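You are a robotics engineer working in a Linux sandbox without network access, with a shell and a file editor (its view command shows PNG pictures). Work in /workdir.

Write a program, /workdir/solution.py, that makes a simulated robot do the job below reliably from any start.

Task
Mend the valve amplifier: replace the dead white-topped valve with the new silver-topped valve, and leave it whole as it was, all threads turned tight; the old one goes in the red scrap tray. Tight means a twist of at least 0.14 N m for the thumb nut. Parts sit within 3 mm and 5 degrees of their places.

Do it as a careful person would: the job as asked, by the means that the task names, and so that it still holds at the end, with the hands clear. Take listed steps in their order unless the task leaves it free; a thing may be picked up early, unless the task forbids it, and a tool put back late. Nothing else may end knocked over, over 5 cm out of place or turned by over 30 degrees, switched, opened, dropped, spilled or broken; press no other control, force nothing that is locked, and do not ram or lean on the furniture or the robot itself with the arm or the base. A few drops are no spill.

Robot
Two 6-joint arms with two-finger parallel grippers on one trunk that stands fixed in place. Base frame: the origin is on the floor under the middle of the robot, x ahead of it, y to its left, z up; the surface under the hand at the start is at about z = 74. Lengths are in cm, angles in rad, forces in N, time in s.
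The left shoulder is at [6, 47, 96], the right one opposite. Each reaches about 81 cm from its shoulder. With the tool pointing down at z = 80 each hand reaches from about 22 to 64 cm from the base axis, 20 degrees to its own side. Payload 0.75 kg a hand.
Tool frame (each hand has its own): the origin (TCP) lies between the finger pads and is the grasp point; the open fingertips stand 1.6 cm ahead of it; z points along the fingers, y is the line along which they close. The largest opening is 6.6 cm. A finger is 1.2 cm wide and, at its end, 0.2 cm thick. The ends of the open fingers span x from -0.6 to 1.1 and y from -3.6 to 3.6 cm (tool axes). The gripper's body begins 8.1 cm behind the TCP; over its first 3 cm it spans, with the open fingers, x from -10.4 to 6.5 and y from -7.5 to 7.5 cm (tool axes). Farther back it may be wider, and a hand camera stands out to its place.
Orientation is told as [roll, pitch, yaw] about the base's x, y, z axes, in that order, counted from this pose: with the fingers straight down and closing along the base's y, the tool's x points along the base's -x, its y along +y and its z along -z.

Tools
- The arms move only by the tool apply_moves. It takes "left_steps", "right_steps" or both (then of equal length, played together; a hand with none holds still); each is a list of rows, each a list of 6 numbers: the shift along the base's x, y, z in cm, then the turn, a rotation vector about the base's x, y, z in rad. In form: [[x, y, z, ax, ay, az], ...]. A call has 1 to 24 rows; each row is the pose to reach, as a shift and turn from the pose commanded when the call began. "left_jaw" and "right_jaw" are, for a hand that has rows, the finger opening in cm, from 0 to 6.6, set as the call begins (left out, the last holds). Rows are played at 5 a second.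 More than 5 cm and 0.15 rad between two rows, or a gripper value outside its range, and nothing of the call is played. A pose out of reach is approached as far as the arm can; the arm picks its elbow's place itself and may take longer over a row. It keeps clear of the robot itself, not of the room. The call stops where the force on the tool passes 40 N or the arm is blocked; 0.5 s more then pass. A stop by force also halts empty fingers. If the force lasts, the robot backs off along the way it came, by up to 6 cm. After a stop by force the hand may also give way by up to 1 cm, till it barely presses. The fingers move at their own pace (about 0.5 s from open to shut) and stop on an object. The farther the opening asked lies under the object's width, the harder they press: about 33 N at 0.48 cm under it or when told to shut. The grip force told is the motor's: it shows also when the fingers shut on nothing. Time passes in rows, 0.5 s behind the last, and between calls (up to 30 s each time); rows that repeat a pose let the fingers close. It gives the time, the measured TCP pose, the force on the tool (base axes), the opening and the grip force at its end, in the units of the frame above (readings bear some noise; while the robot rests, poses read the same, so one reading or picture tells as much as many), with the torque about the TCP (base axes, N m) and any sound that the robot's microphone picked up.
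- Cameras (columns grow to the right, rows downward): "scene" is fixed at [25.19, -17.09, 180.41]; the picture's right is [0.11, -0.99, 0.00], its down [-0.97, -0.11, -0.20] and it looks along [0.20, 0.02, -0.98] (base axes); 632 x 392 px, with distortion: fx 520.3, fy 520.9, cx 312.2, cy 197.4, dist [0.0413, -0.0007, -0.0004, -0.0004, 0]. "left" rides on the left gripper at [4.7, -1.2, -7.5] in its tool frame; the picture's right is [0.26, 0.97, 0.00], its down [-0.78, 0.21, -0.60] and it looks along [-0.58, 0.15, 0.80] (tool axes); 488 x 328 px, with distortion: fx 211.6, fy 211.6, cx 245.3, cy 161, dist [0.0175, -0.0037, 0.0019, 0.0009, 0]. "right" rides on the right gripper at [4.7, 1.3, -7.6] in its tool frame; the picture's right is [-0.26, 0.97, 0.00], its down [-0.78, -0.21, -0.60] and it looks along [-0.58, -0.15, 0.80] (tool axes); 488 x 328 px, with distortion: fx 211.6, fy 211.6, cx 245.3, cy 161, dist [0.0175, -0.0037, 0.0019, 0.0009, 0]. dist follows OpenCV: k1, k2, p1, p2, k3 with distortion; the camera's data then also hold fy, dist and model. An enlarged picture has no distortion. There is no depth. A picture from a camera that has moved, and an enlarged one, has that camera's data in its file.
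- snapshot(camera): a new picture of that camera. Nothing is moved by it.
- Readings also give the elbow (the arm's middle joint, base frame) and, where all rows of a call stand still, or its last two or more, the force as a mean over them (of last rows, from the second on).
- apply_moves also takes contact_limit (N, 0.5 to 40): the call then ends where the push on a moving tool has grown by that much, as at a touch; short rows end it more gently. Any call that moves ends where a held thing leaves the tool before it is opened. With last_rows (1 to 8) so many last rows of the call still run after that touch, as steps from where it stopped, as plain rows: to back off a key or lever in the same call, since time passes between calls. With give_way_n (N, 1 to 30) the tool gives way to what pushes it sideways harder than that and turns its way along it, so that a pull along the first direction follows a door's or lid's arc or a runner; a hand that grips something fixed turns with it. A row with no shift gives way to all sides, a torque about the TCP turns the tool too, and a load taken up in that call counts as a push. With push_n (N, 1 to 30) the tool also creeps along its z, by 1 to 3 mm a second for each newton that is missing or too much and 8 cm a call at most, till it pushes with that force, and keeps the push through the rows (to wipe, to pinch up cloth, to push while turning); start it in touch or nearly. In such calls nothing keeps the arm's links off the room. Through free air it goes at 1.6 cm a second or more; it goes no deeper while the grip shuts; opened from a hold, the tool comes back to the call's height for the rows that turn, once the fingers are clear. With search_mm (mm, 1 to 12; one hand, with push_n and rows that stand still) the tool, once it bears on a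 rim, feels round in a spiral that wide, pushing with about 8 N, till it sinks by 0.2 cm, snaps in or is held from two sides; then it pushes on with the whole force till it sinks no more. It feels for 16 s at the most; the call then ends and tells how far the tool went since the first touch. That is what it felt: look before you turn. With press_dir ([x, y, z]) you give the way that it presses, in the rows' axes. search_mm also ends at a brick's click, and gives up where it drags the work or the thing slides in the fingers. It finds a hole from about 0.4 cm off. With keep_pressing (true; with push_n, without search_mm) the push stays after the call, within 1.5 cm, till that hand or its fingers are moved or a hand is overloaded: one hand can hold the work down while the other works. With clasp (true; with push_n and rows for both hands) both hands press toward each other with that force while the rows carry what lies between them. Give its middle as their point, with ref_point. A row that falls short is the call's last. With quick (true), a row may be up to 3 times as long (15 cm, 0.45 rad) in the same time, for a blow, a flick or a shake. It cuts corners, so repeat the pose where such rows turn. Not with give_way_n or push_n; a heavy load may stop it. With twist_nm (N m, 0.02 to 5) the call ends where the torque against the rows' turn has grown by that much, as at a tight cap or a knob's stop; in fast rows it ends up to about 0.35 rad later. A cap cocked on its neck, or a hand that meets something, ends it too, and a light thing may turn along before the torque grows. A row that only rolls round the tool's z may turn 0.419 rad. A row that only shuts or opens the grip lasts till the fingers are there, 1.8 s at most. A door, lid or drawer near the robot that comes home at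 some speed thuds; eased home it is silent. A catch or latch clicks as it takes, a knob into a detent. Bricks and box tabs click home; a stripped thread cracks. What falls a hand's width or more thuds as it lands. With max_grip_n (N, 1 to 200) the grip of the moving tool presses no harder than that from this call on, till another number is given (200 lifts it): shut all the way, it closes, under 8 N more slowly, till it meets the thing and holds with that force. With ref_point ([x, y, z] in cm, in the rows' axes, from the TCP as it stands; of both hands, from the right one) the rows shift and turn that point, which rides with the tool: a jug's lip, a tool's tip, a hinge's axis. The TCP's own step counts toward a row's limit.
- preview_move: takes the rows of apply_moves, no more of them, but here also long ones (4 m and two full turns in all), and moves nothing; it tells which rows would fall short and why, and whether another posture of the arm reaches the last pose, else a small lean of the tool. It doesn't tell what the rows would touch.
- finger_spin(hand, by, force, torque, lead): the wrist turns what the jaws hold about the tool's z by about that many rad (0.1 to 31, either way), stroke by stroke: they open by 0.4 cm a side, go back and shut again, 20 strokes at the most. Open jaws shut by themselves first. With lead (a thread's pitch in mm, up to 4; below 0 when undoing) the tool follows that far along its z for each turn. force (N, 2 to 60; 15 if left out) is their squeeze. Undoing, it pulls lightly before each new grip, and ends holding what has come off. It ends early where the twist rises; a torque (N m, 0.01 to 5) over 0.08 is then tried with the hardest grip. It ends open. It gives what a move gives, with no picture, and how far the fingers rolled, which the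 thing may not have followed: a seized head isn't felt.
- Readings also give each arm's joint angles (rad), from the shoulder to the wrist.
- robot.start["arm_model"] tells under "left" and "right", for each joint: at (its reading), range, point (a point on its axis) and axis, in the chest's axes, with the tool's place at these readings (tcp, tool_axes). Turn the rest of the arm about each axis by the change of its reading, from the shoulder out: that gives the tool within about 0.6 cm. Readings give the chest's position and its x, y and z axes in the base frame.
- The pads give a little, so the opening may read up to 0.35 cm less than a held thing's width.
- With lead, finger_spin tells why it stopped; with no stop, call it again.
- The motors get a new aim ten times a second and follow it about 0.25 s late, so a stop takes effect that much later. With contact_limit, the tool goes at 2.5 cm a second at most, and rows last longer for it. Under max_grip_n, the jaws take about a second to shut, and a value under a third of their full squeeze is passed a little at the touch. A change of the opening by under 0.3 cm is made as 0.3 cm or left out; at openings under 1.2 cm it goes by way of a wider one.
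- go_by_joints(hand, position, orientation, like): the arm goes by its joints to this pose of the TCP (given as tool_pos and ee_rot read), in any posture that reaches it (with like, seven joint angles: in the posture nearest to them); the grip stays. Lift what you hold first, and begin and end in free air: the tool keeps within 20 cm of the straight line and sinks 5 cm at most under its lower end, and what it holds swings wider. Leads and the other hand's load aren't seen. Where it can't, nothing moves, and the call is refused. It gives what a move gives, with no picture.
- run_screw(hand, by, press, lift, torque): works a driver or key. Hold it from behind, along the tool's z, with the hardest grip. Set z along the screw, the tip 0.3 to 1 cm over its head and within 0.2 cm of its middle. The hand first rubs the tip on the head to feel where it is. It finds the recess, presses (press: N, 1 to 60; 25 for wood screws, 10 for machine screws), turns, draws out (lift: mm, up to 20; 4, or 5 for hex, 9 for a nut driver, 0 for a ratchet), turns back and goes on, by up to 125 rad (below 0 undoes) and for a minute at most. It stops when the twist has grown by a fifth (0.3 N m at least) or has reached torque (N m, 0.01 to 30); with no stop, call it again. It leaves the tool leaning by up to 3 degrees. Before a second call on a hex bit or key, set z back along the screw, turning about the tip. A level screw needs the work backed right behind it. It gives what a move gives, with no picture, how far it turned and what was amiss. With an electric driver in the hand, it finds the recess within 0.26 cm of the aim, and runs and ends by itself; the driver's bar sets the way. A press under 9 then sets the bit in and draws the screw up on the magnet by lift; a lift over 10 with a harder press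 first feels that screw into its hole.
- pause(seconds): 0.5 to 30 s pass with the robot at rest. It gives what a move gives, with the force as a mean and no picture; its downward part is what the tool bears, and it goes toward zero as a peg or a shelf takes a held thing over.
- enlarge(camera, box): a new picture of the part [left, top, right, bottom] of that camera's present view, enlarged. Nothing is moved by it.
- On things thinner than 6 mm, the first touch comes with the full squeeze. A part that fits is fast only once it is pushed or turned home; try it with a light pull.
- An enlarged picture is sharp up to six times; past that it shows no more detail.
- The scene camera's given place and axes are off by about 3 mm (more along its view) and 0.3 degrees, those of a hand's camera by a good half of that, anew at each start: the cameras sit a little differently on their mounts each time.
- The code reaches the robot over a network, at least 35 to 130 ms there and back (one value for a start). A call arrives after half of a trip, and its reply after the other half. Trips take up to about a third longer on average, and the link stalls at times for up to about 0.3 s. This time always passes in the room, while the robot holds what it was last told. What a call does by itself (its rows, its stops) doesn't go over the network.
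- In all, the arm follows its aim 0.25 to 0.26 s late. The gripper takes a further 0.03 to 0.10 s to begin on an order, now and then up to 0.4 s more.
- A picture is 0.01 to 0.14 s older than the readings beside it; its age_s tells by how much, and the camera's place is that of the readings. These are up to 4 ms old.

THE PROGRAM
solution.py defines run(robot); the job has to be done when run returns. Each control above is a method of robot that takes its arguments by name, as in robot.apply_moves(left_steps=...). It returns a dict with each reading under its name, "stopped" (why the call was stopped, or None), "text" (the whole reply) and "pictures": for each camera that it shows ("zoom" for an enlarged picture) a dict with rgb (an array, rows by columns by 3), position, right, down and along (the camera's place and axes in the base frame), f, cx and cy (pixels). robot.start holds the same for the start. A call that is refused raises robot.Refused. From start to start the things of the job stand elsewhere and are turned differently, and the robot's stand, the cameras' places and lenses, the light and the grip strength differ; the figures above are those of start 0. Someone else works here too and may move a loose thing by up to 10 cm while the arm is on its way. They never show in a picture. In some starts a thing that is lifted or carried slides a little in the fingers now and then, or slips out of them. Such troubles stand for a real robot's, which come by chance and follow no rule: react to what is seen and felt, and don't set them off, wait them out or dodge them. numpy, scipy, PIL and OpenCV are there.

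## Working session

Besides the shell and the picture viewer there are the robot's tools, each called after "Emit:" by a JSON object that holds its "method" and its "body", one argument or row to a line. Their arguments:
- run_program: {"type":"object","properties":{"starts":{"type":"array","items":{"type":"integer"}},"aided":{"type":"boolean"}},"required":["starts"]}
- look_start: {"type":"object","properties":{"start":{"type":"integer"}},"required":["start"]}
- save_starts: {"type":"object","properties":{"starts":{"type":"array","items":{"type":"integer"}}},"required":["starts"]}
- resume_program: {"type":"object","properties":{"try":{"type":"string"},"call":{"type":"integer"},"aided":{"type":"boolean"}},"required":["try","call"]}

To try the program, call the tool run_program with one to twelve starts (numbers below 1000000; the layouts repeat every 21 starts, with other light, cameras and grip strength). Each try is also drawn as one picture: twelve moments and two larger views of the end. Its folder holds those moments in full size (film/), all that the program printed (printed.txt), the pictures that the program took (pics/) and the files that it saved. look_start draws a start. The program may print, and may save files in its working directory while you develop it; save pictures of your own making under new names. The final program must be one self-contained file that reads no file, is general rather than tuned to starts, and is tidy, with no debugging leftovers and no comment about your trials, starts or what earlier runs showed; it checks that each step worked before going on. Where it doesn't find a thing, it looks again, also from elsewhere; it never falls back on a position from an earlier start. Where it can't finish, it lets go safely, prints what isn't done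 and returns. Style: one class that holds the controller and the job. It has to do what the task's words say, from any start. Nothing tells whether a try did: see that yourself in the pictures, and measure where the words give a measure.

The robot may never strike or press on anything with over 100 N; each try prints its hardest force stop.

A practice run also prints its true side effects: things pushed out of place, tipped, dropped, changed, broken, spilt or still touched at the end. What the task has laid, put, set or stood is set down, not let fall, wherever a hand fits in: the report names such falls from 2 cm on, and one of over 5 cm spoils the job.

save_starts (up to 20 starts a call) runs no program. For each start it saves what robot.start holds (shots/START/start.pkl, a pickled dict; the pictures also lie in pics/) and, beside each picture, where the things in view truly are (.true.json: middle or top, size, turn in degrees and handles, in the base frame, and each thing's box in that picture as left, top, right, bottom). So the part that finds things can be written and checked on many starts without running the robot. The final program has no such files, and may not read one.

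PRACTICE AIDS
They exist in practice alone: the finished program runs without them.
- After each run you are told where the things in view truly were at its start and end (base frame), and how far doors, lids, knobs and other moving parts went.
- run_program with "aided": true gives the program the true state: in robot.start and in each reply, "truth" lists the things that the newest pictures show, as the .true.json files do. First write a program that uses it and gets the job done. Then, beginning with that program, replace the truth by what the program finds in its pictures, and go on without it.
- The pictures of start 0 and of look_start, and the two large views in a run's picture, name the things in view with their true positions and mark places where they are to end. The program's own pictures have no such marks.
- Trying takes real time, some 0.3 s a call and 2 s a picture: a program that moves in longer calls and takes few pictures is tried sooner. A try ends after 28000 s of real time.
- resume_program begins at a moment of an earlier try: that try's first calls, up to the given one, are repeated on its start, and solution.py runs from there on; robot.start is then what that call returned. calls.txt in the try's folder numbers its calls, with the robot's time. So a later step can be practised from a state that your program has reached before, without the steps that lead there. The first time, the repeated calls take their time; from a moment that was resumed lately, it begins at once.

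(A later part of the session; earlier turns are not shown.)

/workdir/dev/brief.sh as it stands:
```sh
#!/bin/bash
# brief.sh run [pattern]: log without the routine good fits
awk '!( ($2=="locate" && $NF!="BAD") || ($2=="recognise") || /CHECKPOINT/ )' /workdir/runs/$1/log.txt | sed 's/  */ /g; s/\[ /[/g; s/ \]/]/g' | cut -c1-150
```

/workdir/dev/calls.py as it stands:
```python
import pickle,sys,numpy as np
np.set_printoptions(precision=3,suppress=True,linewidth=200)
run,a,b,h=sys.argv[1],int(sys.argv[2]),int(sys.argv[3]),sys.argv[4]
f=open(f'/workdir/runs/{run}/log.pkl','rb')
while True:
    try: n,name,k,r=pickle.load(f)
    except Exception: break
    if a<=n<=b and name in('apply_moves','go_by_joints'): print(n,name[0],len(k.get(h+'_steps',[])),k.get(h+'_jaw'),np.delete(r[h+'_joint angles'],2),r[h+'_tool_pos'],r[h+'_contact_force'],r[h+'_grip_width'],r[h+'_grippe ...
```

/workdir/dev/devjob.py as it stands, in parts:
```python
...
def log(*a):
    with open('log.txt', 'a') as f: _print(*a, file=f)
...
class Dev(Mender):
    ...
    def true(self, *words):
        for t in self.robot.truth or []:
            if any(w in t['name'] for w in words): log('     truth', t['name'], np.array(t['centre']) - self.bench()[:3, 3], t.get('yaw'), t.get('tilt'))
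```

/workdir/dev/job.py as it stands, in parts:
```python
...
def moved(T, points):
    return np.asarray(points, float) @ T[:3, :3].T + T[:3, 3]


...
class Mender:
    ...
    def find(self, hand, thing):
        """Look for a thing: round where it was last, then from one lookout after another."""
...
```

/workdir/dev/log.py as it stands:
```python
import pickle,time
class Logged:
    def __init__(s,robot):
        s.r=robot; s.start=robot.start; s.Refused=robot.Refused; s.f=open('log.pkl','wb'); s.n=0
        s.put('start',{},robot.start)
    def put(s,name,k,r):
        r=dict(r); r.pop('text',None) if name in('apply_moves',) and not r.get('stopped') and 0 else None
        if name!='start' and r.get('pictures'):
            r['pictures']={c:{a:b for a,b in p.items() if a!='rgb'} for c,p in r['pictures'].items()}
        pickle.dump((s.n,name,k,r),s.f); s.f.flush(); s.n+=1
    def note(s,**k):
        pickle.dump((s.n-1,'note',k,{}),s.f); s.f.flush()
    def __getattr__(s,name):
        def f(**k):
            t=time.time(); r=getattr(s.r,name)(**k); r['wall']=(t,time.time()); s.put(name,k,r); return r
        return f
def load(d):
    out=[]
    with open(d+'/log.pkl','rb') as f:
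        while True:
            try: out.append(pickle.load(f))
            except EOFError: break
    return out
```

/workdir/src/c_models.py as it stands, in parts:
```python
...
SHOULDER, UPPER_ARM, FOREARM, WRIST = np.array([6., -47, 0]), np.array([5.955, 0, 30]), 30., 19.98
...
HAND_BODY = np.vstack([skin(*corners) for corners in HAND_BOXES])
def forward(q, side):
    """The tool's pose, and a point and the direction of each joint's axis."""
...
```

```bash
cd /workdir && cat /tmp/mont.py; python3 /tmp/mont.py /tmp/m.png 3 runs/035_start94/{d016.jpg,d017.jpg,d018.jpg,d020.jpg} runs/035_start97/{d017.jpg,p017.jpg}; dev/brief.sh 035_start96 | grep -B10 -A3 -m1 "RECOVER" | cut -c1-140;  dev/brief.sh 035_start96 | sed -n '/==== 10/,$p' | head -30 | cut -c1-140; dev/brief.sh 035_start96 | sed -n '/==== 1 /,/==== 2/p' | tail -12
```

```text
import sys,cv2,numpy as np
out=sys.argv[1]; cols=int(sys.argv[2]); fs=sys.argv[3:]
ims=[cv2.imread(f) for f in fs]
h=max(i.shape[0] for i in ims); w=max(i.shape[1] for i in ims)
rows=(len(ims)+cols-1)//cols
M=np.zeros((rows*h,cols*w,3),np.uint8)
for k,(i,f) in enumerate(zip(ims,fs)):
    i=i.copy()
    cv2.putText(i,f.split('/')[-1][:-4],(3,14),0,0.5,(0,255,255),1)
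    M[k//cols*h:k//cols*h+i.shape[0],k%cols*w:k%cols*w+i.shape[1]]=i
cv2.imwrite(out,M)
[444s c258] ==== 7 lift the retainer off
[444s c258] plan retainer 0.90 0.1s right [0.8 0.96 0.67 0.02 1.53 -0.8] -> [-12. -33. 0.] [0.31 0.35 2.33 0.02 0.49 -1.3]
 v57 spot retainer 0.75 n166 [0.01 0.01 11.02] by [0.01 0.01 -0.] [-0.1 0. -0.3] 
 trim [-0.04 0.1 0.56] -> [0.14 0.18 0.18] [0.2 -0.4 0.2] 7 calls
 settled [0.14 0.18 0.18] [-1.2 -1.3 0.9]
[462s c272] grasp retainer 3.52 [0.2 -0.1 0.6]
 v58 locate r 0.67 n8 far 1.0 [-0.05 0.05 0.06] [0. -0.1 0.4] BAD
 v58 inspect retainer 0.61 n148 [0.13 -0.01 -0.15] [0. -0.5 0.] 
[475s c281] release retainer off [-0. -0. 0.12] force [-5.3 -3. 8.8]
 STOPPED: stopped in row 2 (right hand): the force on the tool passed its limit at 40 N (the readings are from after the stop); the commande
[476s c282] RECOVER <run_path>.Trouble: the right arm was stopped (stopped in row 2 (right hand): the force on the tool passed its limit at 
 v59 locate r 0.66 n7 far 0.7 [-0.18 0.24 0.06] [0.1 -0.2 -0.1] BAD
 v61 tint 0.84 of 121
[480s c289] plan retainer 1.57 0.1s right [0.4 0.36 2.3 -0.24 0.57 -0.97] -> [-12. -33. 0.] [0.4 0.37 2.29 -0.24 0.58 -0.97]
[603s c393] ==== 10 plug the new valve in
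[603s c393] plan new valve 0.10 0.3s right [0.45 0.53 1.66 0.02 0.97 0.17] -> [0. -2.4 4.2] [0.77 0.9 0.9 0.02 1.36 -0.83]
 v86 spot new valve 0.20 n59 [-0.97 -22.71 2.24] by [-1.13 -0.43 -0.02] [-0.1 -0. -0.] BAD
[610s c397] RECOVER <run_path>.Trouble: the new valve is not where it was
 v88 spot new valve 0.17 n59 [0.25 -21.86 2.51] by [0.37 0.15 -0.31] [0.4 -6.2 0.] BAD
 v90 spot new valve 0.21 n57 [0.38 -22.05 1.9] by [0.5 -0.05 -0.92] [-1.6 -7.1 0.] BAD
 v91 tint 0.45 of 121
[617s c405] plan new valve inf 0.3s
[617s c405] RECOVER <run_path>.Trouble: there is no good grip for the new valve
[617s c405] plan new valve inf 0.5s
[617s c405] RECOVER <run_path>.Trouble: there is no good grip for the new valve
[617s c405] plan new valve inf 0.6s
[617s c405] RECOVER <run_path>.Trouble: there is no good grip for the new valve
[617s c405] plan new valve inf 0.6s
[617s c405] RECOVER <run_path>.Trouble: there is no good grip for the new valve
[617s c405] GAVE UP
[624s c407] END
[83s c63] grasp new valve 2.68 [3.2 -1. 0.]
 v21 inspect new valve 0.67 n86 [0.04 -0.02 -0.27] [-0.2 0.4 0.3] 
 v21 spot block 0.66 n34 [-0.12 -22.01 -0.] by [-0. 0. -0.] [0. -0. 0.3] 
 v23 inspect new valve 0.66 n172 [0.04 -0.03 -0.26] [-0.3 0.6 0.4] 
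 v25 inspect new valve 0.67 n170 [0.05 -0.03 -0.26] [-0.2 0.3 0.4] 
 trim [-0.19 -0.12 0.48] -> [0.21 -0. 0.46] [0.4 0. -0.2] 1 calls
 settled [0.07 -0.11 -0.35] [-8.5 -2.1 10.5]
 v26 inspect new valve 0.61 n86 [0.05 -0.02 -0.27] [-0.1 0.2 0.1] 
[104s c83] height new valve seen 1.10 joints [0.07 -0.11 1.05] force [-8.5 -2.1 10.5]
[106s c84] release new valve off [0.1 0.38 0.89] force [-1.9 -3.8 17.2]
 v28 spot new valve 0.33 n35 [0.16 -22.28 2.27] by [0.28 -0.28 0.01] [0. -0. -0.] 
[109s c88] ==== 2 undo the right nut
```

View /tmp/m.png

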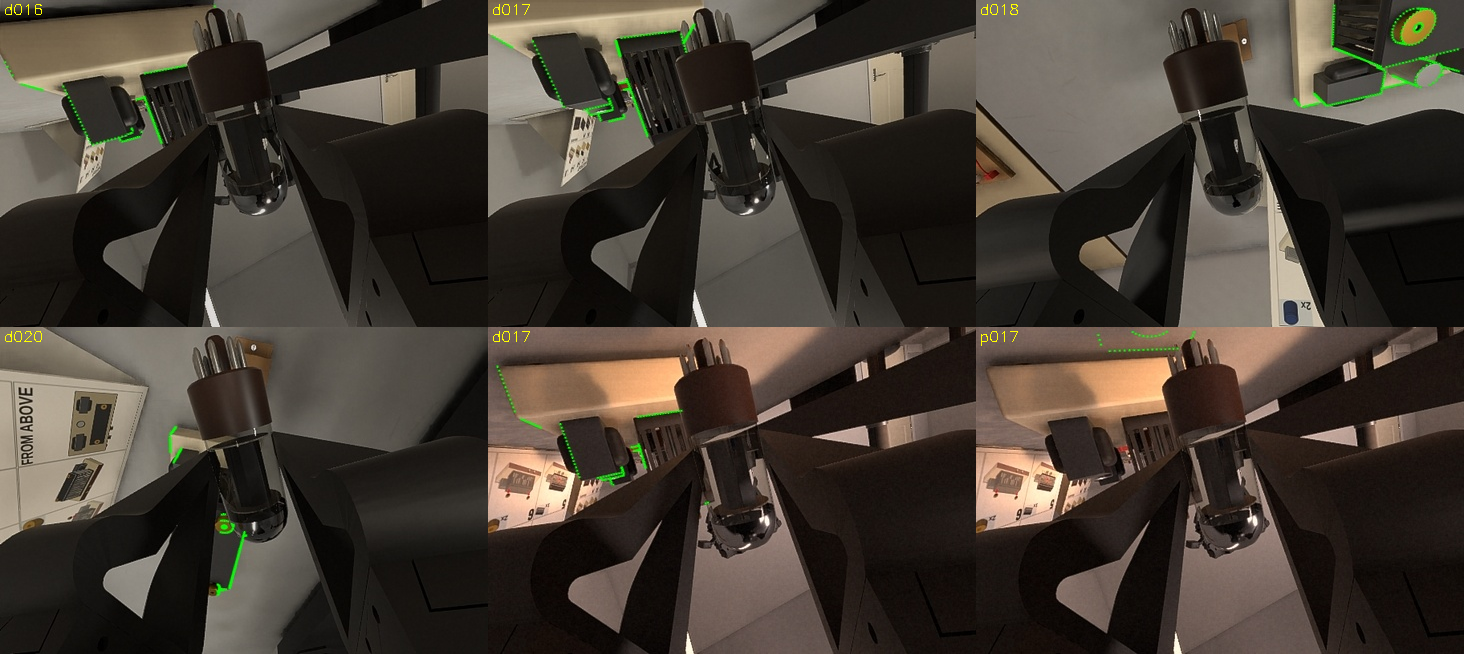

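```bash
cd /workdir && python3 dev/calls.py 035_start96 274 284 right; echo; python3 dev/calls.py 035_start96 303 309 right; dev/brief.sh 035_start98 | grep -B6 -A6  "RECOVER" | cut -c1-140; dev/brief.sh 035_start102 | sed -n '/==== 1 /,/grasp/p' | cut -c1-400 | head; grep -m2 "STOPPED" runs/035_start102/log.txt | cut -c1-500; dev/brief.sh 035_start88 | grep -B4 -A5  "RECOVER" | cut -c1-140
```

```text
274 a 1 None [ 0.806  0.918  0.616  0.016  1.588 -0.798] [45.81, -5.06, 90.63] [17.4, 18.7, 1.4] 3.52 33.3 -0.02 
275 a 23 None [ 0.309  0.253  2.325  0.031  0.581 -1.304] [33.46, -37.88, 78.21] [1.3, 1.1, 3.5] 3.52 33.1 0.08 
277 a 2 None [ 0.314  0.295  2.327  0.017  0.543 -1.286] [33.43, -37.88, 76.99] [-4.3, -1.1, 4.7] 3.52 32.7 -0.08 
278 a 3 None [ 0.318  0.323  2.327  0.014  0.508 -1.279] [33.57, -37.78, 76.15] [-2.3, -0.9, 3.5] 3.52 32.8 -0.06 
279 a 1 None [ 0.319  0.333  2.327  0.014  0.504 -1.278] [33.43, -37.82, 75.85] [-4.0, -0.9, 2.5] 3.52 33.4 0.05 
280 a 1 None [ 0.319  0.339  2.325  0.014  0.504 -1.276] [33.34, -37.82, 75.73] [-1.0, -0.6, 2.8] 3.52 33.0 0.02 
281 a 1 None [ 0.321  0.342  2.323  0.012  0.51  -1.274] [33.25, -37.82, 75.63] [-5.3, -3.0, 8.8] 3.52 33.4 -0.04 
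282 a 2 4.8 [ 0.325  0.34   2.327  0.014  0.522 -1.269] [32.9, -37.78, 75.63] [-3.5, 0.2, 10.4] 4.68 0.0 -0.01 
283 a 2 5.88 [ 0.328  0.337  2.33   0.012  0.531 -1.265] [32.55, -37.8, 75.69] [-7.1, -0.9, 5.7] 5.72 0.1 -0.12 
284 g 0 None [ 0.33   0.337  2.33   0.007  0.531 -1.257] [32.54, -37.8, 75.7] [1.1, 0.7, 2.1] 5.8 0.0 -0.1 

303 a 2 None [ 0.412  0.319  2.283 -0.232  0.632 -0.991] [33.52, -37.91, 77.13] [-2.8, -1.8, 3.6] 3.52 32.6 -0.12 
304 a 3 None [ 0.415  0.351  2.283 -0.241  0.602 -0.976] [33.5, -37.79, 76.16] [-3.2, -1.4, 4.1] 3.52 33.0 -0.1 
305 a 1 None [ 0.415  0.363  2.283 -0.243  0.6   -0.976] [33.34, -37.87, 75.83] [-6.6, -3.0, 2.0] 3.52 32.9 0.14 
306 a 1 None [ 0.415  0.37   2.281 -0.243  0.602 -0.976] [33.29, -37.9, 75.68] [-5.8, -3.2, 4.8] 3.52 33.5 0.11 
307 a 1 None [ 0.415  0.37   2.279 -0.243  0.602 -0.976] [33.29, -37.91, 75.66] [-2.9, -1.2, 11.8] 3.52 33.2 -0.12 
308 a 2 4.8 [ 0.421  0.37   2.281 -0.239  0.611 -0.967] [33.06, -37.9, 75.68] [-1.2, 1.1, 6.9] 4.72 0.1 0.06 
309 a 2 5.92 [ 0.426  0.367  2.283 -0.241  0.613 -0.965] [33.02, -37.76, 75.77] [-2.5, -1.1, -1.5] 5.92 0.1 -0.12 
[386s c227] ==== 7 lift the retainer off
[386s c227] plan retainer 0.93 0.1s right [0.81 0.97 0.66 -0. 1.54 -0.75] -> [-12. -33. 0.] [0.31 0.34 2.33 -0. 0.5 -1.25]
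 v50 spot retainer 0.73 n165 [0.01 -0. 11.02] by [0.01 -0. -0.] [-0.1 0. -0.2] 
 trim [-0.03 -0.04 0.51] -> [-0.08 -0.07 -0.06] [-0.4 0.5 0.2] 7 calls
 settled [0.15 0.12 1.1] [15.7 16.7 -1.6]
[403s c241] grasp retainer 0.0 [2.6 3.6 -1.]
[403s c241] RECOVER <run_path>.Trouble: the retainer is not where it was
 v51 locate r 0.38 n246 far 1.4 [-0.02 0.18 0.08] [-0.3 0. -0.5] BAD
 v52 spot retainer 0.76 n99 [0.01 -0.05 11.01] by [0.01 -0.05 -0.61] [-0.7 1.4 -0.4] 
[405s c245] SEATED retainer [0. 0. 11.01]
[405s c245] plan retainer 1.03 0.3s right [0.81 0.98 0.64 -0. 1.55 -0.75] -> [-12. -33. 0.] [0.31 0.34 2.33 -0. 0.5 -1.25]
 v54 spot retainer 0.74 n165 [0. -0.01 11.02] by [0. -0.01 0.01] [-0.1 0. -0.3] 
 trim [0.09 0.09 0.49] -> [0.09 0.09 0.49] [-0. -0.1 -0.1] 0 calls
--
 trim [0.16 0.11 0.08] -> [0.05 -0.06 0.41] [-3.1 -3. -0.1] 3 calls
 settled [0.13 -0. -0.7] [12.3 -12.1 10.3]
 v144 inspect left nut 0.62 n47 [-0.04 -0.01 -0.08] [0. -1.5 -0.] 
[957s c714] height left nut seen 0.41 joints [0.13 -0. 0.45] force [12.3 -12.1 10.3]
[962s c715] stroke -2.87 2.11 -0.04 [-4.5 6.4 -1.1]
 STOPPED: stopped in row 18 (left hand): the force on the tool passed its limit at 40 N (the readings are from after the stop); the commande
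[968s c716] RECOVER <run_path>.Trouble: the left arm was stopped (stopped in row 18 (left hand): the force on the tool passed its limit at 4
[972s c720] plan left nut 7.10 0.1s left [0.83 0.93 0.62 0.03 1.51 0.02] -> [0. 7.8 13.91] [0.83 0.93 0.62 0.03 1.51 0.02]
 v146 spot left nut 0.67 n63 [0.01 7.81 13.88] by [0.01 0.01 -0.03] [0.1 0. 0.] 
 trim [-0.12 -0.05 0.22] -> [0.08 -0. 0.44] [-3.7 -3.4 0.1] 4 calls
 settled [0.03 0.04 -0.37] [5.1 -5. 3.2]
[987s c732] stroke -2.87 2.09 -0.02 [-15.3 15.9 -2.]
 trim [-0.13 -0.12 -0.15] -> [0.02 -0.06 -0.] [-3.6 -3.3 -0.1] 5 calls
[23s c21] ==== 1 stand the new valve up
[23s c21] plan new valve 0.32 0.6s right [1.21 0.49 2.23 -1.35 0.56 -0.76] -> [-0.21 -22.18 2.26] [-0.1 0.75 1.66 0.81 1.32 -2.49]
[23s c21] plan new valve 0.32 0.7s right [1.21 0.49 2.23 -1.35 0.56 -0.76] -> [-0.21 -22.18 2.26] [-0.1 0.75 1.66 0.81 1.32 -2.49]
 STOPPED: None ['time: 32.6', "right hand out of reach, approached as far as the arm can: row 23 (row 23: the arm would meet the robot's body; short b
[33s c23] RECOVER <run_path>.Trouble: the right arm was stopped (out of reach)
[36s c26] plan new valve 0.32 0.4s right [1.21 0.49 2.23 -1.35 0.56 -0.76] -> [-0.21 -22.18 2.26] [-0.1 0.75 1.66 0.81 1.32 -2.49]
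[36s c26] plan new valve 0.32 0.4s right [1.21 0.49 2.23 -1.35 0.56 -0.76] -> [-0.21 -22.18 2.26] [-0.1 0.75 1.66 0.81 1.32 -2.49]
 STOPPED: None ['time: 37.0', "right hand out of reach, approached as far as the arm can: row 3 (row 3: the arm would meet the robot's body; short by 
 v14 spot new valve 0.07 n106 [-11.58 -3.87 1.48] by [0.4 -0.28 -0.01] [0. 0.1 -1.2] BAD
[37s c29] RECOVER <run_path>.Trouble: the new valve is not where it was
     STOPPED: None ['time: 32.6', "right hand out of reach, approached as far as the arm can: row 23 (row 23: the arm would meet the robot's body; short by 1.5 cm and 0.14 rad)", "right joints allow a turn about the tool's z of: [3.84, -2.269]"]
     STOPPED: None ['time: 37.0', "right hand out of reach, approached as far as the arm can: row 3 (row 3: the arm would meet the robot's body; short by 1.0 cm and 0.052 rad)", "right joints allow a turn about the tool's z of: [4.014, -2.094]"]
[608s c419] ==== 12 push the left cap on
[608s c419] plan left cap 1.07 1.1s right [0.7 0.47 2.09 -0.01 0.88 -0.03] -> [0. 5.6 11.32] [0.8 0.92 0.76 0.24 1.25 2.35]
 v90 locate r 0.66 n5 far 0.7 [-0.03 0.08 0.] [0.1 0.1 0.3] BAD
 v91 spot left cap 0.01 n44 [-17.07 -23.3 0.] by [0.02 -0.02 0.] [0. -0. 0.] BAD
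[616s c422] RECOVER <run_path>.Trouble: the left cap is not where it was
 v94 tint 0.51 of 121
[623s c428] plan left cap 1.08 1.1s right [0.51 0.51 2. -0.06 0.92 -0.16] -> [0. 5.6 11.32] [0.79 0.93 0.74 0.25 1.26 2.37]
 v96 spot left cap 0.57 n44 [-11.37 -27.5 0.02] by [-0.16 0.26 0.02] [0. 0. 0.] 
 trim [0.07 0.05 0.57] -> [0.18 0.13 0.37] [0.5 -0.4 -0.1] 1 calls
 settled [0.18 0.06 0.04] [-3.4 -2.6 2.6]
```

```bash
cd /workdir && grep -l "meet the robot" runs/*/log.txt; python3 - <<'E'
import sys; sys.path.insert(0,'/workdir/dev')
from mock import *
from log import load
import glob
for d in sorted(glob.glob('runs/0[23]*')):
    try: L=load(d)
    except Exception as e: continue
    for n,name,k,r in L:
        if 'would meet' in r.get('text',''):
            h='right' if 'right_steps' in k else 'left'; side=1 if h=='right' else -1
            q=np.delete(r[h+'_joint angles'],2); T,pts,_=forward(q,side); sh=SHOULDER*[1,side,1]+[0,0,96]
            P=moved(T,HAND_BODY)+sh
            print(d,n,h,q,'tcp',T[:3,3]+sh,'wrist',pts[4]+sh,'elbow',pts[2]+sh,'minx',P[P[:,0].argmin()],'minz',P[P[:,2].argmin()], [l for l in r['text'].split('\n') if 'would meet' in l][0][50:170])
E
```

```text
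runs/030_start43/log.txt
runs/030_start62/log.txt
runs/035_start102/log.txt
runs/030_start43 40 right [ 0.52 -0.    2.77 -2.02  0.33 -0.52] tcp [ 31.68 -39.06  81.46] wrist [ 20.54 -38.67  98.05] elbow [ 11.12 -44.07 126.01] minx [ 13.47 -39.57  87.92] minz [ 16.53 -39.68  83.35] arm can: row 17 (row 17: the arm would meet the robot's body; short by 2.3 cm and 0.017 rad)
runs/030_start43 44 right [ 0.52  0.01  2.77 -1.96  0.36 -0.57] tcp [ 31.98 -39.74  81.48] wrist [ 20.76 -38.61  97.97] elbow [ 11.36 -43.95 125.96] minx [ 13.72 -39.62  87.83] minz [ 16.81 -39.93  83.29] arm can: row 5 (row 5: the arm would meet the robot's body; short by 0.5 cm and 0.0 rad)
runs/030_start43 48 right [ 0.52  0.01  2.77 -1.97  0.36 -0.57] tcp [ 32.04 -39.73  81.48] wrist [ 20.76 -38.61  97.94] elbow [ 11.41 -43.92 125.95] minx [ 13.76 -39.77  87.78] minz [ 16.86 -40.08  83.25] arm can: row 5 (row 5: the arm would meet the robot's body; short by 0.6 cm and 0.0 rad)
runs/030_start43 52 right [ 0.52  0.01  2.77 -1.98  0.37 -0.56] tcp [ 32.12 -39.73  81.54] wrist [ 20.76 -38.61  97.94] elbow [ 11.41 -43.92 125.95] minx [ 13.81 -39.66  87.74] minz [ 16.94 -39.96  83.22] arm can: row 5 (row 5: the arm would meet the robot's body; short by 0.6 cm and 0.0 rad)
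runs/030_start62 600 right [ 1.4   0.58  1.44  0.02  0.83 -0.2 ] tcp [15.16  6.25 85.42] wrist [ 14.43   0.71 104.6 ] elbow [  9.74 -25.84 117.77] minx [ 7.19  5.92 96.79] minz [12.44 -2.07 90.62] arm can: row 1 (row 1: the arm would meet the robot's body; short by 0.4 cm and 0.0 rad)
runs/030_start62 601 right [ 1.4   0.58  1.44  0.02  0.83 -0.2 ] tcp [15.16  6.23 85.32] wrist [ 14.43   0.72 104.51] elbow [  9.74 -25.8  117.72] minx [ 7.19  5.92 96.68] minz [12.44 -2.08 90.53] arm can: row 1 (row 1: the arm would meet the robot's body; short by 0.5 cm and 0.017 rad)
runs/030_start62 602 right [ 1.4   0.59  1.44  0.02  0.83 -0.2 ] tcp [15.15  6.19 85.23] wrist [ 14.43   0.72 104.43] elbow [  9.75 -25.78 117.7 ] minx [ 7.18  5.9  96.6 ] minz [12.43 -2.12 90.46] arm can: row 2 (row 2: the arm would meet the robot's body; short by 0.6 cm and 0.017 rad)
runs/030_start62 609 right [ 1.4   0.58  1.45  0.02  0.83 -0.2 ] tcp [15.17  6.23 85.3 ] wrist [ 14.46   0.63 104.47] elbow [  9.76 -25.84 117.77] minx [ 7.21  5.86 96.68] minz [12.46 -2.12 90.48] arm can: row 1 (row 1: the arm would meet the robot's body; short by 0.4 cm and 0.0 rad)
runs/030_start62 610 right [ 1.4   0.58  1.45  0.02  0.83 -0.2 ] tcp [15.17  6.23 85.3 ] wrist [ 14.46   0.63 104.47] elbow [  9.76 -25.84 117.77] minx [ 7.21  5.86 96.68] minz [12.46 -2.12 90.48] arm can: row 1 (row 1: the arm would meet the robot's body; short by 0.5 cm and 0.017 rad)
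runs/030_start62 611 right [ 1.4   0.58  1.45  0.02  0.83 -0.2 ] tcp [15.17  6.2  85.19] wrist [ 14.46   0.65 104.37] elbow [  9.77 -25.8  117.72] minx [ 7.21  5.86 96.57] minz [12.45 -2.13 90.39] arm can: row 2 (row 2: the arm would meet the robot's body; short by 0.7 cm and 0.017 rad)
runs/030_start62 618 right [ 1.4   0.59  1.44  0.02  0.84 -0.21] tcp [15.12  6.35 85.33] wrist [ 14.49   0.82 104.52] elbow [  9.78 -25.74 117.66] minx [ 7.19  5.97 96.73] minz [12.47 -1.99 90.55] arm can: row 2 (row 2: the arm would meet the robot's body; short by 0.9 cm and 0.0 rad)
runs/035_start102 23 right [ 1.22  0.29  2.26 -1.09  0.71 -0.79] tcp [ 28.77 -18.67  82.09] wrist [ 16.78 -17.91  98.05] elbow [ 10.99 -33.53 123.  ] minx [ 10.24 -17.9   87.53] minz [ 13.54 -18.11  83.13] arm can: row 23 (row 23: the arm would meet the robot's body; short by 1.5 cm and 0.14 rad)
runs/035_start102 27 right [ 1.22  0.29  2.25 -1.1   0.68 -0.93] tcp [ 28.78 -17.55  82.16] wrist [ 16.9  -17.58  98.22] elbow [ 11.01 -33.48 122.97] minx [ 10.36 -19.12  87.81] minz [ 13.63 -19.11  83.39] arm can: row 3 (row 3: the arm would meet the robot's body; short by 1.0 cm and 0.052 rad)
```

View /workdir/runs/035_start102/film.png

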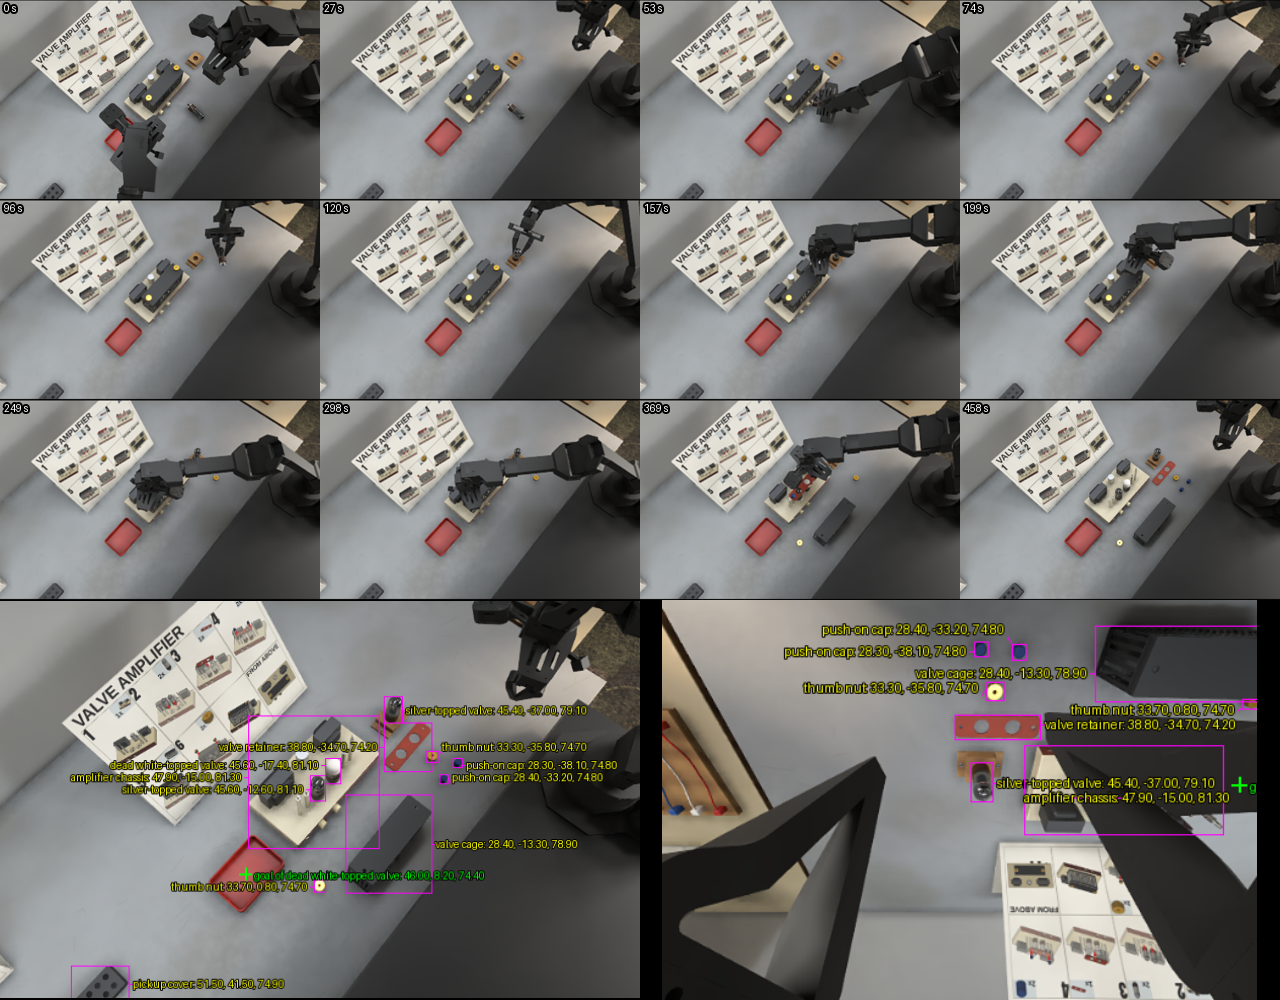

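```bash
cd /workdir && ls runs/035_start102 | grep -v "^[vdpis][0-9]" | head -30; grep -h "left the tool" runs/03[0-5]*/log.txt | grep RECOVER | wc -l; for d in runs/0[23]*; do awk -v d=$d '/====/{step=$0; sub(/.*==== /,"",step)} /RECOVER.*left the tool/ {print d, "(" step ")", $1, $2}' $d/log.txt 2>/dev/null; done; python3 dev/calls.py 035_start102 270 281 right; tail -5 runs/035_start102/calls.txt | cut -c1-200
```

```text
calls.txt
film
film.png
log.pkl
log.txt
pics
printed.txt
solution.py
state_1.pkl
state_2.pkl
state_3.pkl
state_4.pkl
state_5.pkl
state_6.pkl
state_7.pkl
21
runs/021_start16 (3 undo the left nut) [386s c174]
runs/021_start16 (3 undo the left nut) [402s c185]
runs/030_start42 (15 tighten the right nut) [813s c510]
runs/030_start42 (15 tighten the right nut) [835s c520]
runs/030_start42 (15 tighten the right nut) [857s c530]
runs/030_start42 (15 tighten the right nut) [888s c544]
runs/030_start42 (15 tighten the right nut) [910s c556]
runs/030_start54 (15 tighten the right nut) [831s c518]
runs/030_start54 (15 tighten the right nut) [856s c533]
runs/030_start54 (15 tighten the right nut) [877s c548]
runs/030_start54 (15 tighten the right nut) [896s c558]
runs/030_start54 (15 tighten the right nut) [923s c576]
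runs/030_start62 (3 undo the left nut) [369s c193]
runs/030_start62 (3 undo the left nut) [424s c219]
runs/030_start62 (14 put the cage back) [950s c585]
runs/031_start45 (3 undo the left nut) [307s c151]
runs/034_start64 (15 tighten the right nut) [695s c489]
runs/034_start65 (3 undo the left nut) [272s c133]
runs/034_start65 (3 undo the left nut) [291s c149]
runs/034_start69 (7 lift the retainer off) [389s c224]
runs/034_start72 (11 put the retainer back) [565s c355]
runs/034_start74 (10 plug the new valve in) [548s c344]
runs/035_start102 (7 lift the retainer off) [445s c279]
270 a 1 None [ 0.721  0.627  1.286 -0.065  1.176 -0.927] [45.67, -13.74, 86.82] [0.5, 1.5, 2.1] 4.74 0.0 -0.01 
271 a 2 None [ 0.719  0.602  1.255 -0.063  1.237 -0.925] [45.6, -13.86, 88.95] [1.2, 1.2, -4.7] 4.74 0.0 0.01 
272 a 4 None [ 0.719  0.627  1.272 -0.063  1.203 -0.918] [45.57, -13.85, 87.25] [2.2, 0.5, 4.1] 4.74 0.1 -0.01 
273 a 1 None [ 0.719  0.627  1.279 -0.058  1.194 -0.918] [45.48, -13.76, 87.05] [3.0, 2.9, 2.4] 4.74 0.1 -0.02 
274 a 1 None [ 0.719  0.628  1.281 -0.058  1.19  -0.922] [45.49, -13.79, 86.85] [-3.5, -2.2, 1.8] 4.74 0.0 -0.03 
275 a 1 None [ 0.721  0.63   1.285 -0.058  1.189 -0.922] [45.44, -13.82, 86.71] [0.4, 0.0, 3.7] 4.74 0.1 0.0 
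276 a 2 0 [ 0.719  0.632  1.285 -0.059  1.187 -0.923] [45.51, -13.88, 86.62] [3.9, 2.3, -0.2] 3.5 33.5 0.05 
277 a 5 None [ 0.719  0.609  1.257 -0.059  1.239 -0.923] [45.45, -13.97, 88.49] [1.6, 1.2, -6.3] 3.5 33.1 0.02 
278 a 2 None [ 0.719  0.59   1.234 -0.059  1.281 -0.927] [45.45, -14.01, 90.16] [1.7, 2.4, -5.5] 3.5 33.4 0.01 
279 a 22 None [ 0.314 -0.021  2.086 -0.068  1.028 -1.325] [37.52, -37.95, 91.98] [1.3, 0.4, 0.8] 0.0 25.9 -0.04 thud
280 a 2 1.2 [ 0.314 -0.021  2.082 -0.065  1.028 -1.326] [37.56, -37.87, 92.06] [0.4, 0.7, -6.5] 1.21 0.1 0.05 
281 g 0 None [ 0.314 -0.021  2.082 -0.065  1.028 -1.328] [37.57, -37.88, 92.07] [-1.2, 0.6, -2.2] 1.21 0.1 -0.02 
286 451.4 s apply_moves
287 452.6 s apply_moves
288 453.9 s apply_moves
289 456.7 s apply_moves
290 457.5 s apply_moves
```

```bash
cd /workdir && python3 - <<'E'
import sys; sys.path.insert(0,'/workdir/dev')
from mock import *
from log import load
import glob,re
for d in sorted(glob.glob('runs/03[045]*')):
    L=load(d); g=None
    for n,name,k,r in L:
        if name=='note' and k.get('held')=='new valve' and 'grip' in k:
            s=np.arccos(-k['grip'][2,2])
            if .7<s<1.4: g=s; break
    t=open(d+'/log.txt').read(); seg=t[t.find('==== 1 '):t.find('==== 2 ')]
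    print(d[5:],None if g is None else round(g,2),re.findall(r'spot block (\S+ n\d+)',seg)[:1],re.findall(r'height new valve seen (\S+)',seg),re.findall(r'release new valve off \[(.*?)\]',seg)[-1:], re.findall(r'spot new valve (\S+)',seg)[-1:])
E
python3 - <<'E'
import json
t=json.load(open('/workdir/shots/0/pics/000_scene.true.json')); t=t if isinstance(t,list) else t['things']
for x in t[:4]: print(x)
E
```

```text
030_start42 0.95 ['0.57 n20'] ['0.64'] ['-0.01  0.05  0.04'] ['0.64']
030_start43 None [] [] ['-0.03 -0.04  0.16'] ['0.63']
030_start54 0.95 ['0.69 n33'] ['0.72'] ['-0.08  0.13  0.06'] ['0.70']
030_start62 0.97 ['0.62 n24'] ['0.68'] ['0.07 0.02 0.12'] ['0.70']
034_start64 0.96 ['0.68 n31'] ['0.88'] ['0.08 0.13 0.06'] ['0.63']
034_start65 0.96 ['0.66 n20'] ['0.78'] ['-0.14  0.01 -0.01'] ['0.71']
034_start67 0.96 ['0.71 n41'] ['0.62'] ['0.04 0.05 0.11'] ['0.80']
034_start68 0.96 ['0.73 n36'] ['0.66'] ['-0.15  0.05  0.06'] ['0.75']
034_start69 0.95 ['0.64 n27'] ['0.71'] ['-0.06  0.07  0.05'] ['0.66']
034_start70 0.96 ['0.65 n25'] ['0.64'] ['-0.09  0.03  0.01'] ['0.68']
034_start71 0.95 ['0.75 n46'] ['0.70'] ['-0.04  0.05  0.01'] ['0.64']
034_start72 0.95 ['0.58 n21'] ['0.75'] ['-0.14  0.17  0.04'] ['0.59']
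034_start73 1.09 ['0.71 n21'] ['0.56'] ['-0.04  0.06  0.11'] ['0.78']
034_start74 0.96 ['0.69 n22'] ['0.96'] ['-0.1   0.01  0.07'] ['0.74']
034_start78 0.94 ['0.72 n42'] ['0.76'] ['-0.01  0.18  0.1 '] ['0.67']
034_start82 0.96 ['0.62 n24'] ['0.55'] ['-0.08  0.22  0.05'] ['0.59']
035_start100 0.95 ['0.76 n31'] ['0.79'] [' 0.06 -0.02  0.03'] ['0.83']
035_start101 0.96 ['0.71 n24'] ['0.81'] ['-0.07  0.04  0.11'] ['0.72']
035_start102 1.32 ['0.63 n20'] ['0.78'] ['-0.09  0.12  0.  '] ['0.75']
035_start104 0.95 ['0.70 n37'] ['0.61'] ['0.06 0.15 0.09'] ['0.71']
035_start84 0.97 ['0.66 n18'] ['0.56'] ['-0.06  0.09  0.07'] ['0.70']
035_start87 0.94 ['0.79 n70'] ['0.43'] ['-0.06  0.09 -0.  '] ['0.75']
035_start88 0.96 ['0.72 n47'] ['0.53'] ['0.01 0.04 0.12'] ['0.75']
035_start91 0.96 ['0.69 n33'] ['0.73'] ['-0.13  0.15 -0.  '] ['0.68']
035_start94 1.25 ['0.00 n0'] [] [' 0.   -0.01  0.06'] ['0.57']
035_start96 0.96 ['0.66 n34'] ['1.10'] ['0.1  0.38 0.89'] ['0.33']
035_start97 1.11 ['0.25 n33'] [] [' 0.   -0.01  0.04'] ['0.62']
035_start98 0.95 ['0.61 n24'] ['1.07'] ['-0.16  0.68  0.16'] ['0.62']
{'name': 'valve cage', 'centre': [45.7, -15.0, 82.6], 'size': [18.0, 5.6, 9.8], 'yaw': -90.0, 'tilt': 0, 'foot_top_z': [77.7, 87.5], 'box': [263, 170, 365, 218]}
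{'name': 'silver-topped valve', 'centre': [45.7, -12.6, 81.1], 'size': [3.0, 3.0, 8.5], 'yaw': -90.0, 'tilt': 0, 'foot_top_z': [76.8, 85.4]}
{'name': 'silver-topped valve', 'centre': [46.0, -29.9, 75.5], 'size': [3.0, 3.0, 8.5], 'yaw': 88.0, 'tilt': 91, 'foot_top_z': [73.6, 77.3], 'box': [378, 189, 388, 215]}
{'name': 'thumb nut', 'centre': [45.7, -7.2, 88.2], 'size': [2.2, 2.2, 1.4], 'yaw': -90.0, 'tilt': 0, 'foot_top_z': [87.5, 88.9], 'box': [265, 177, 277, 190]}
```

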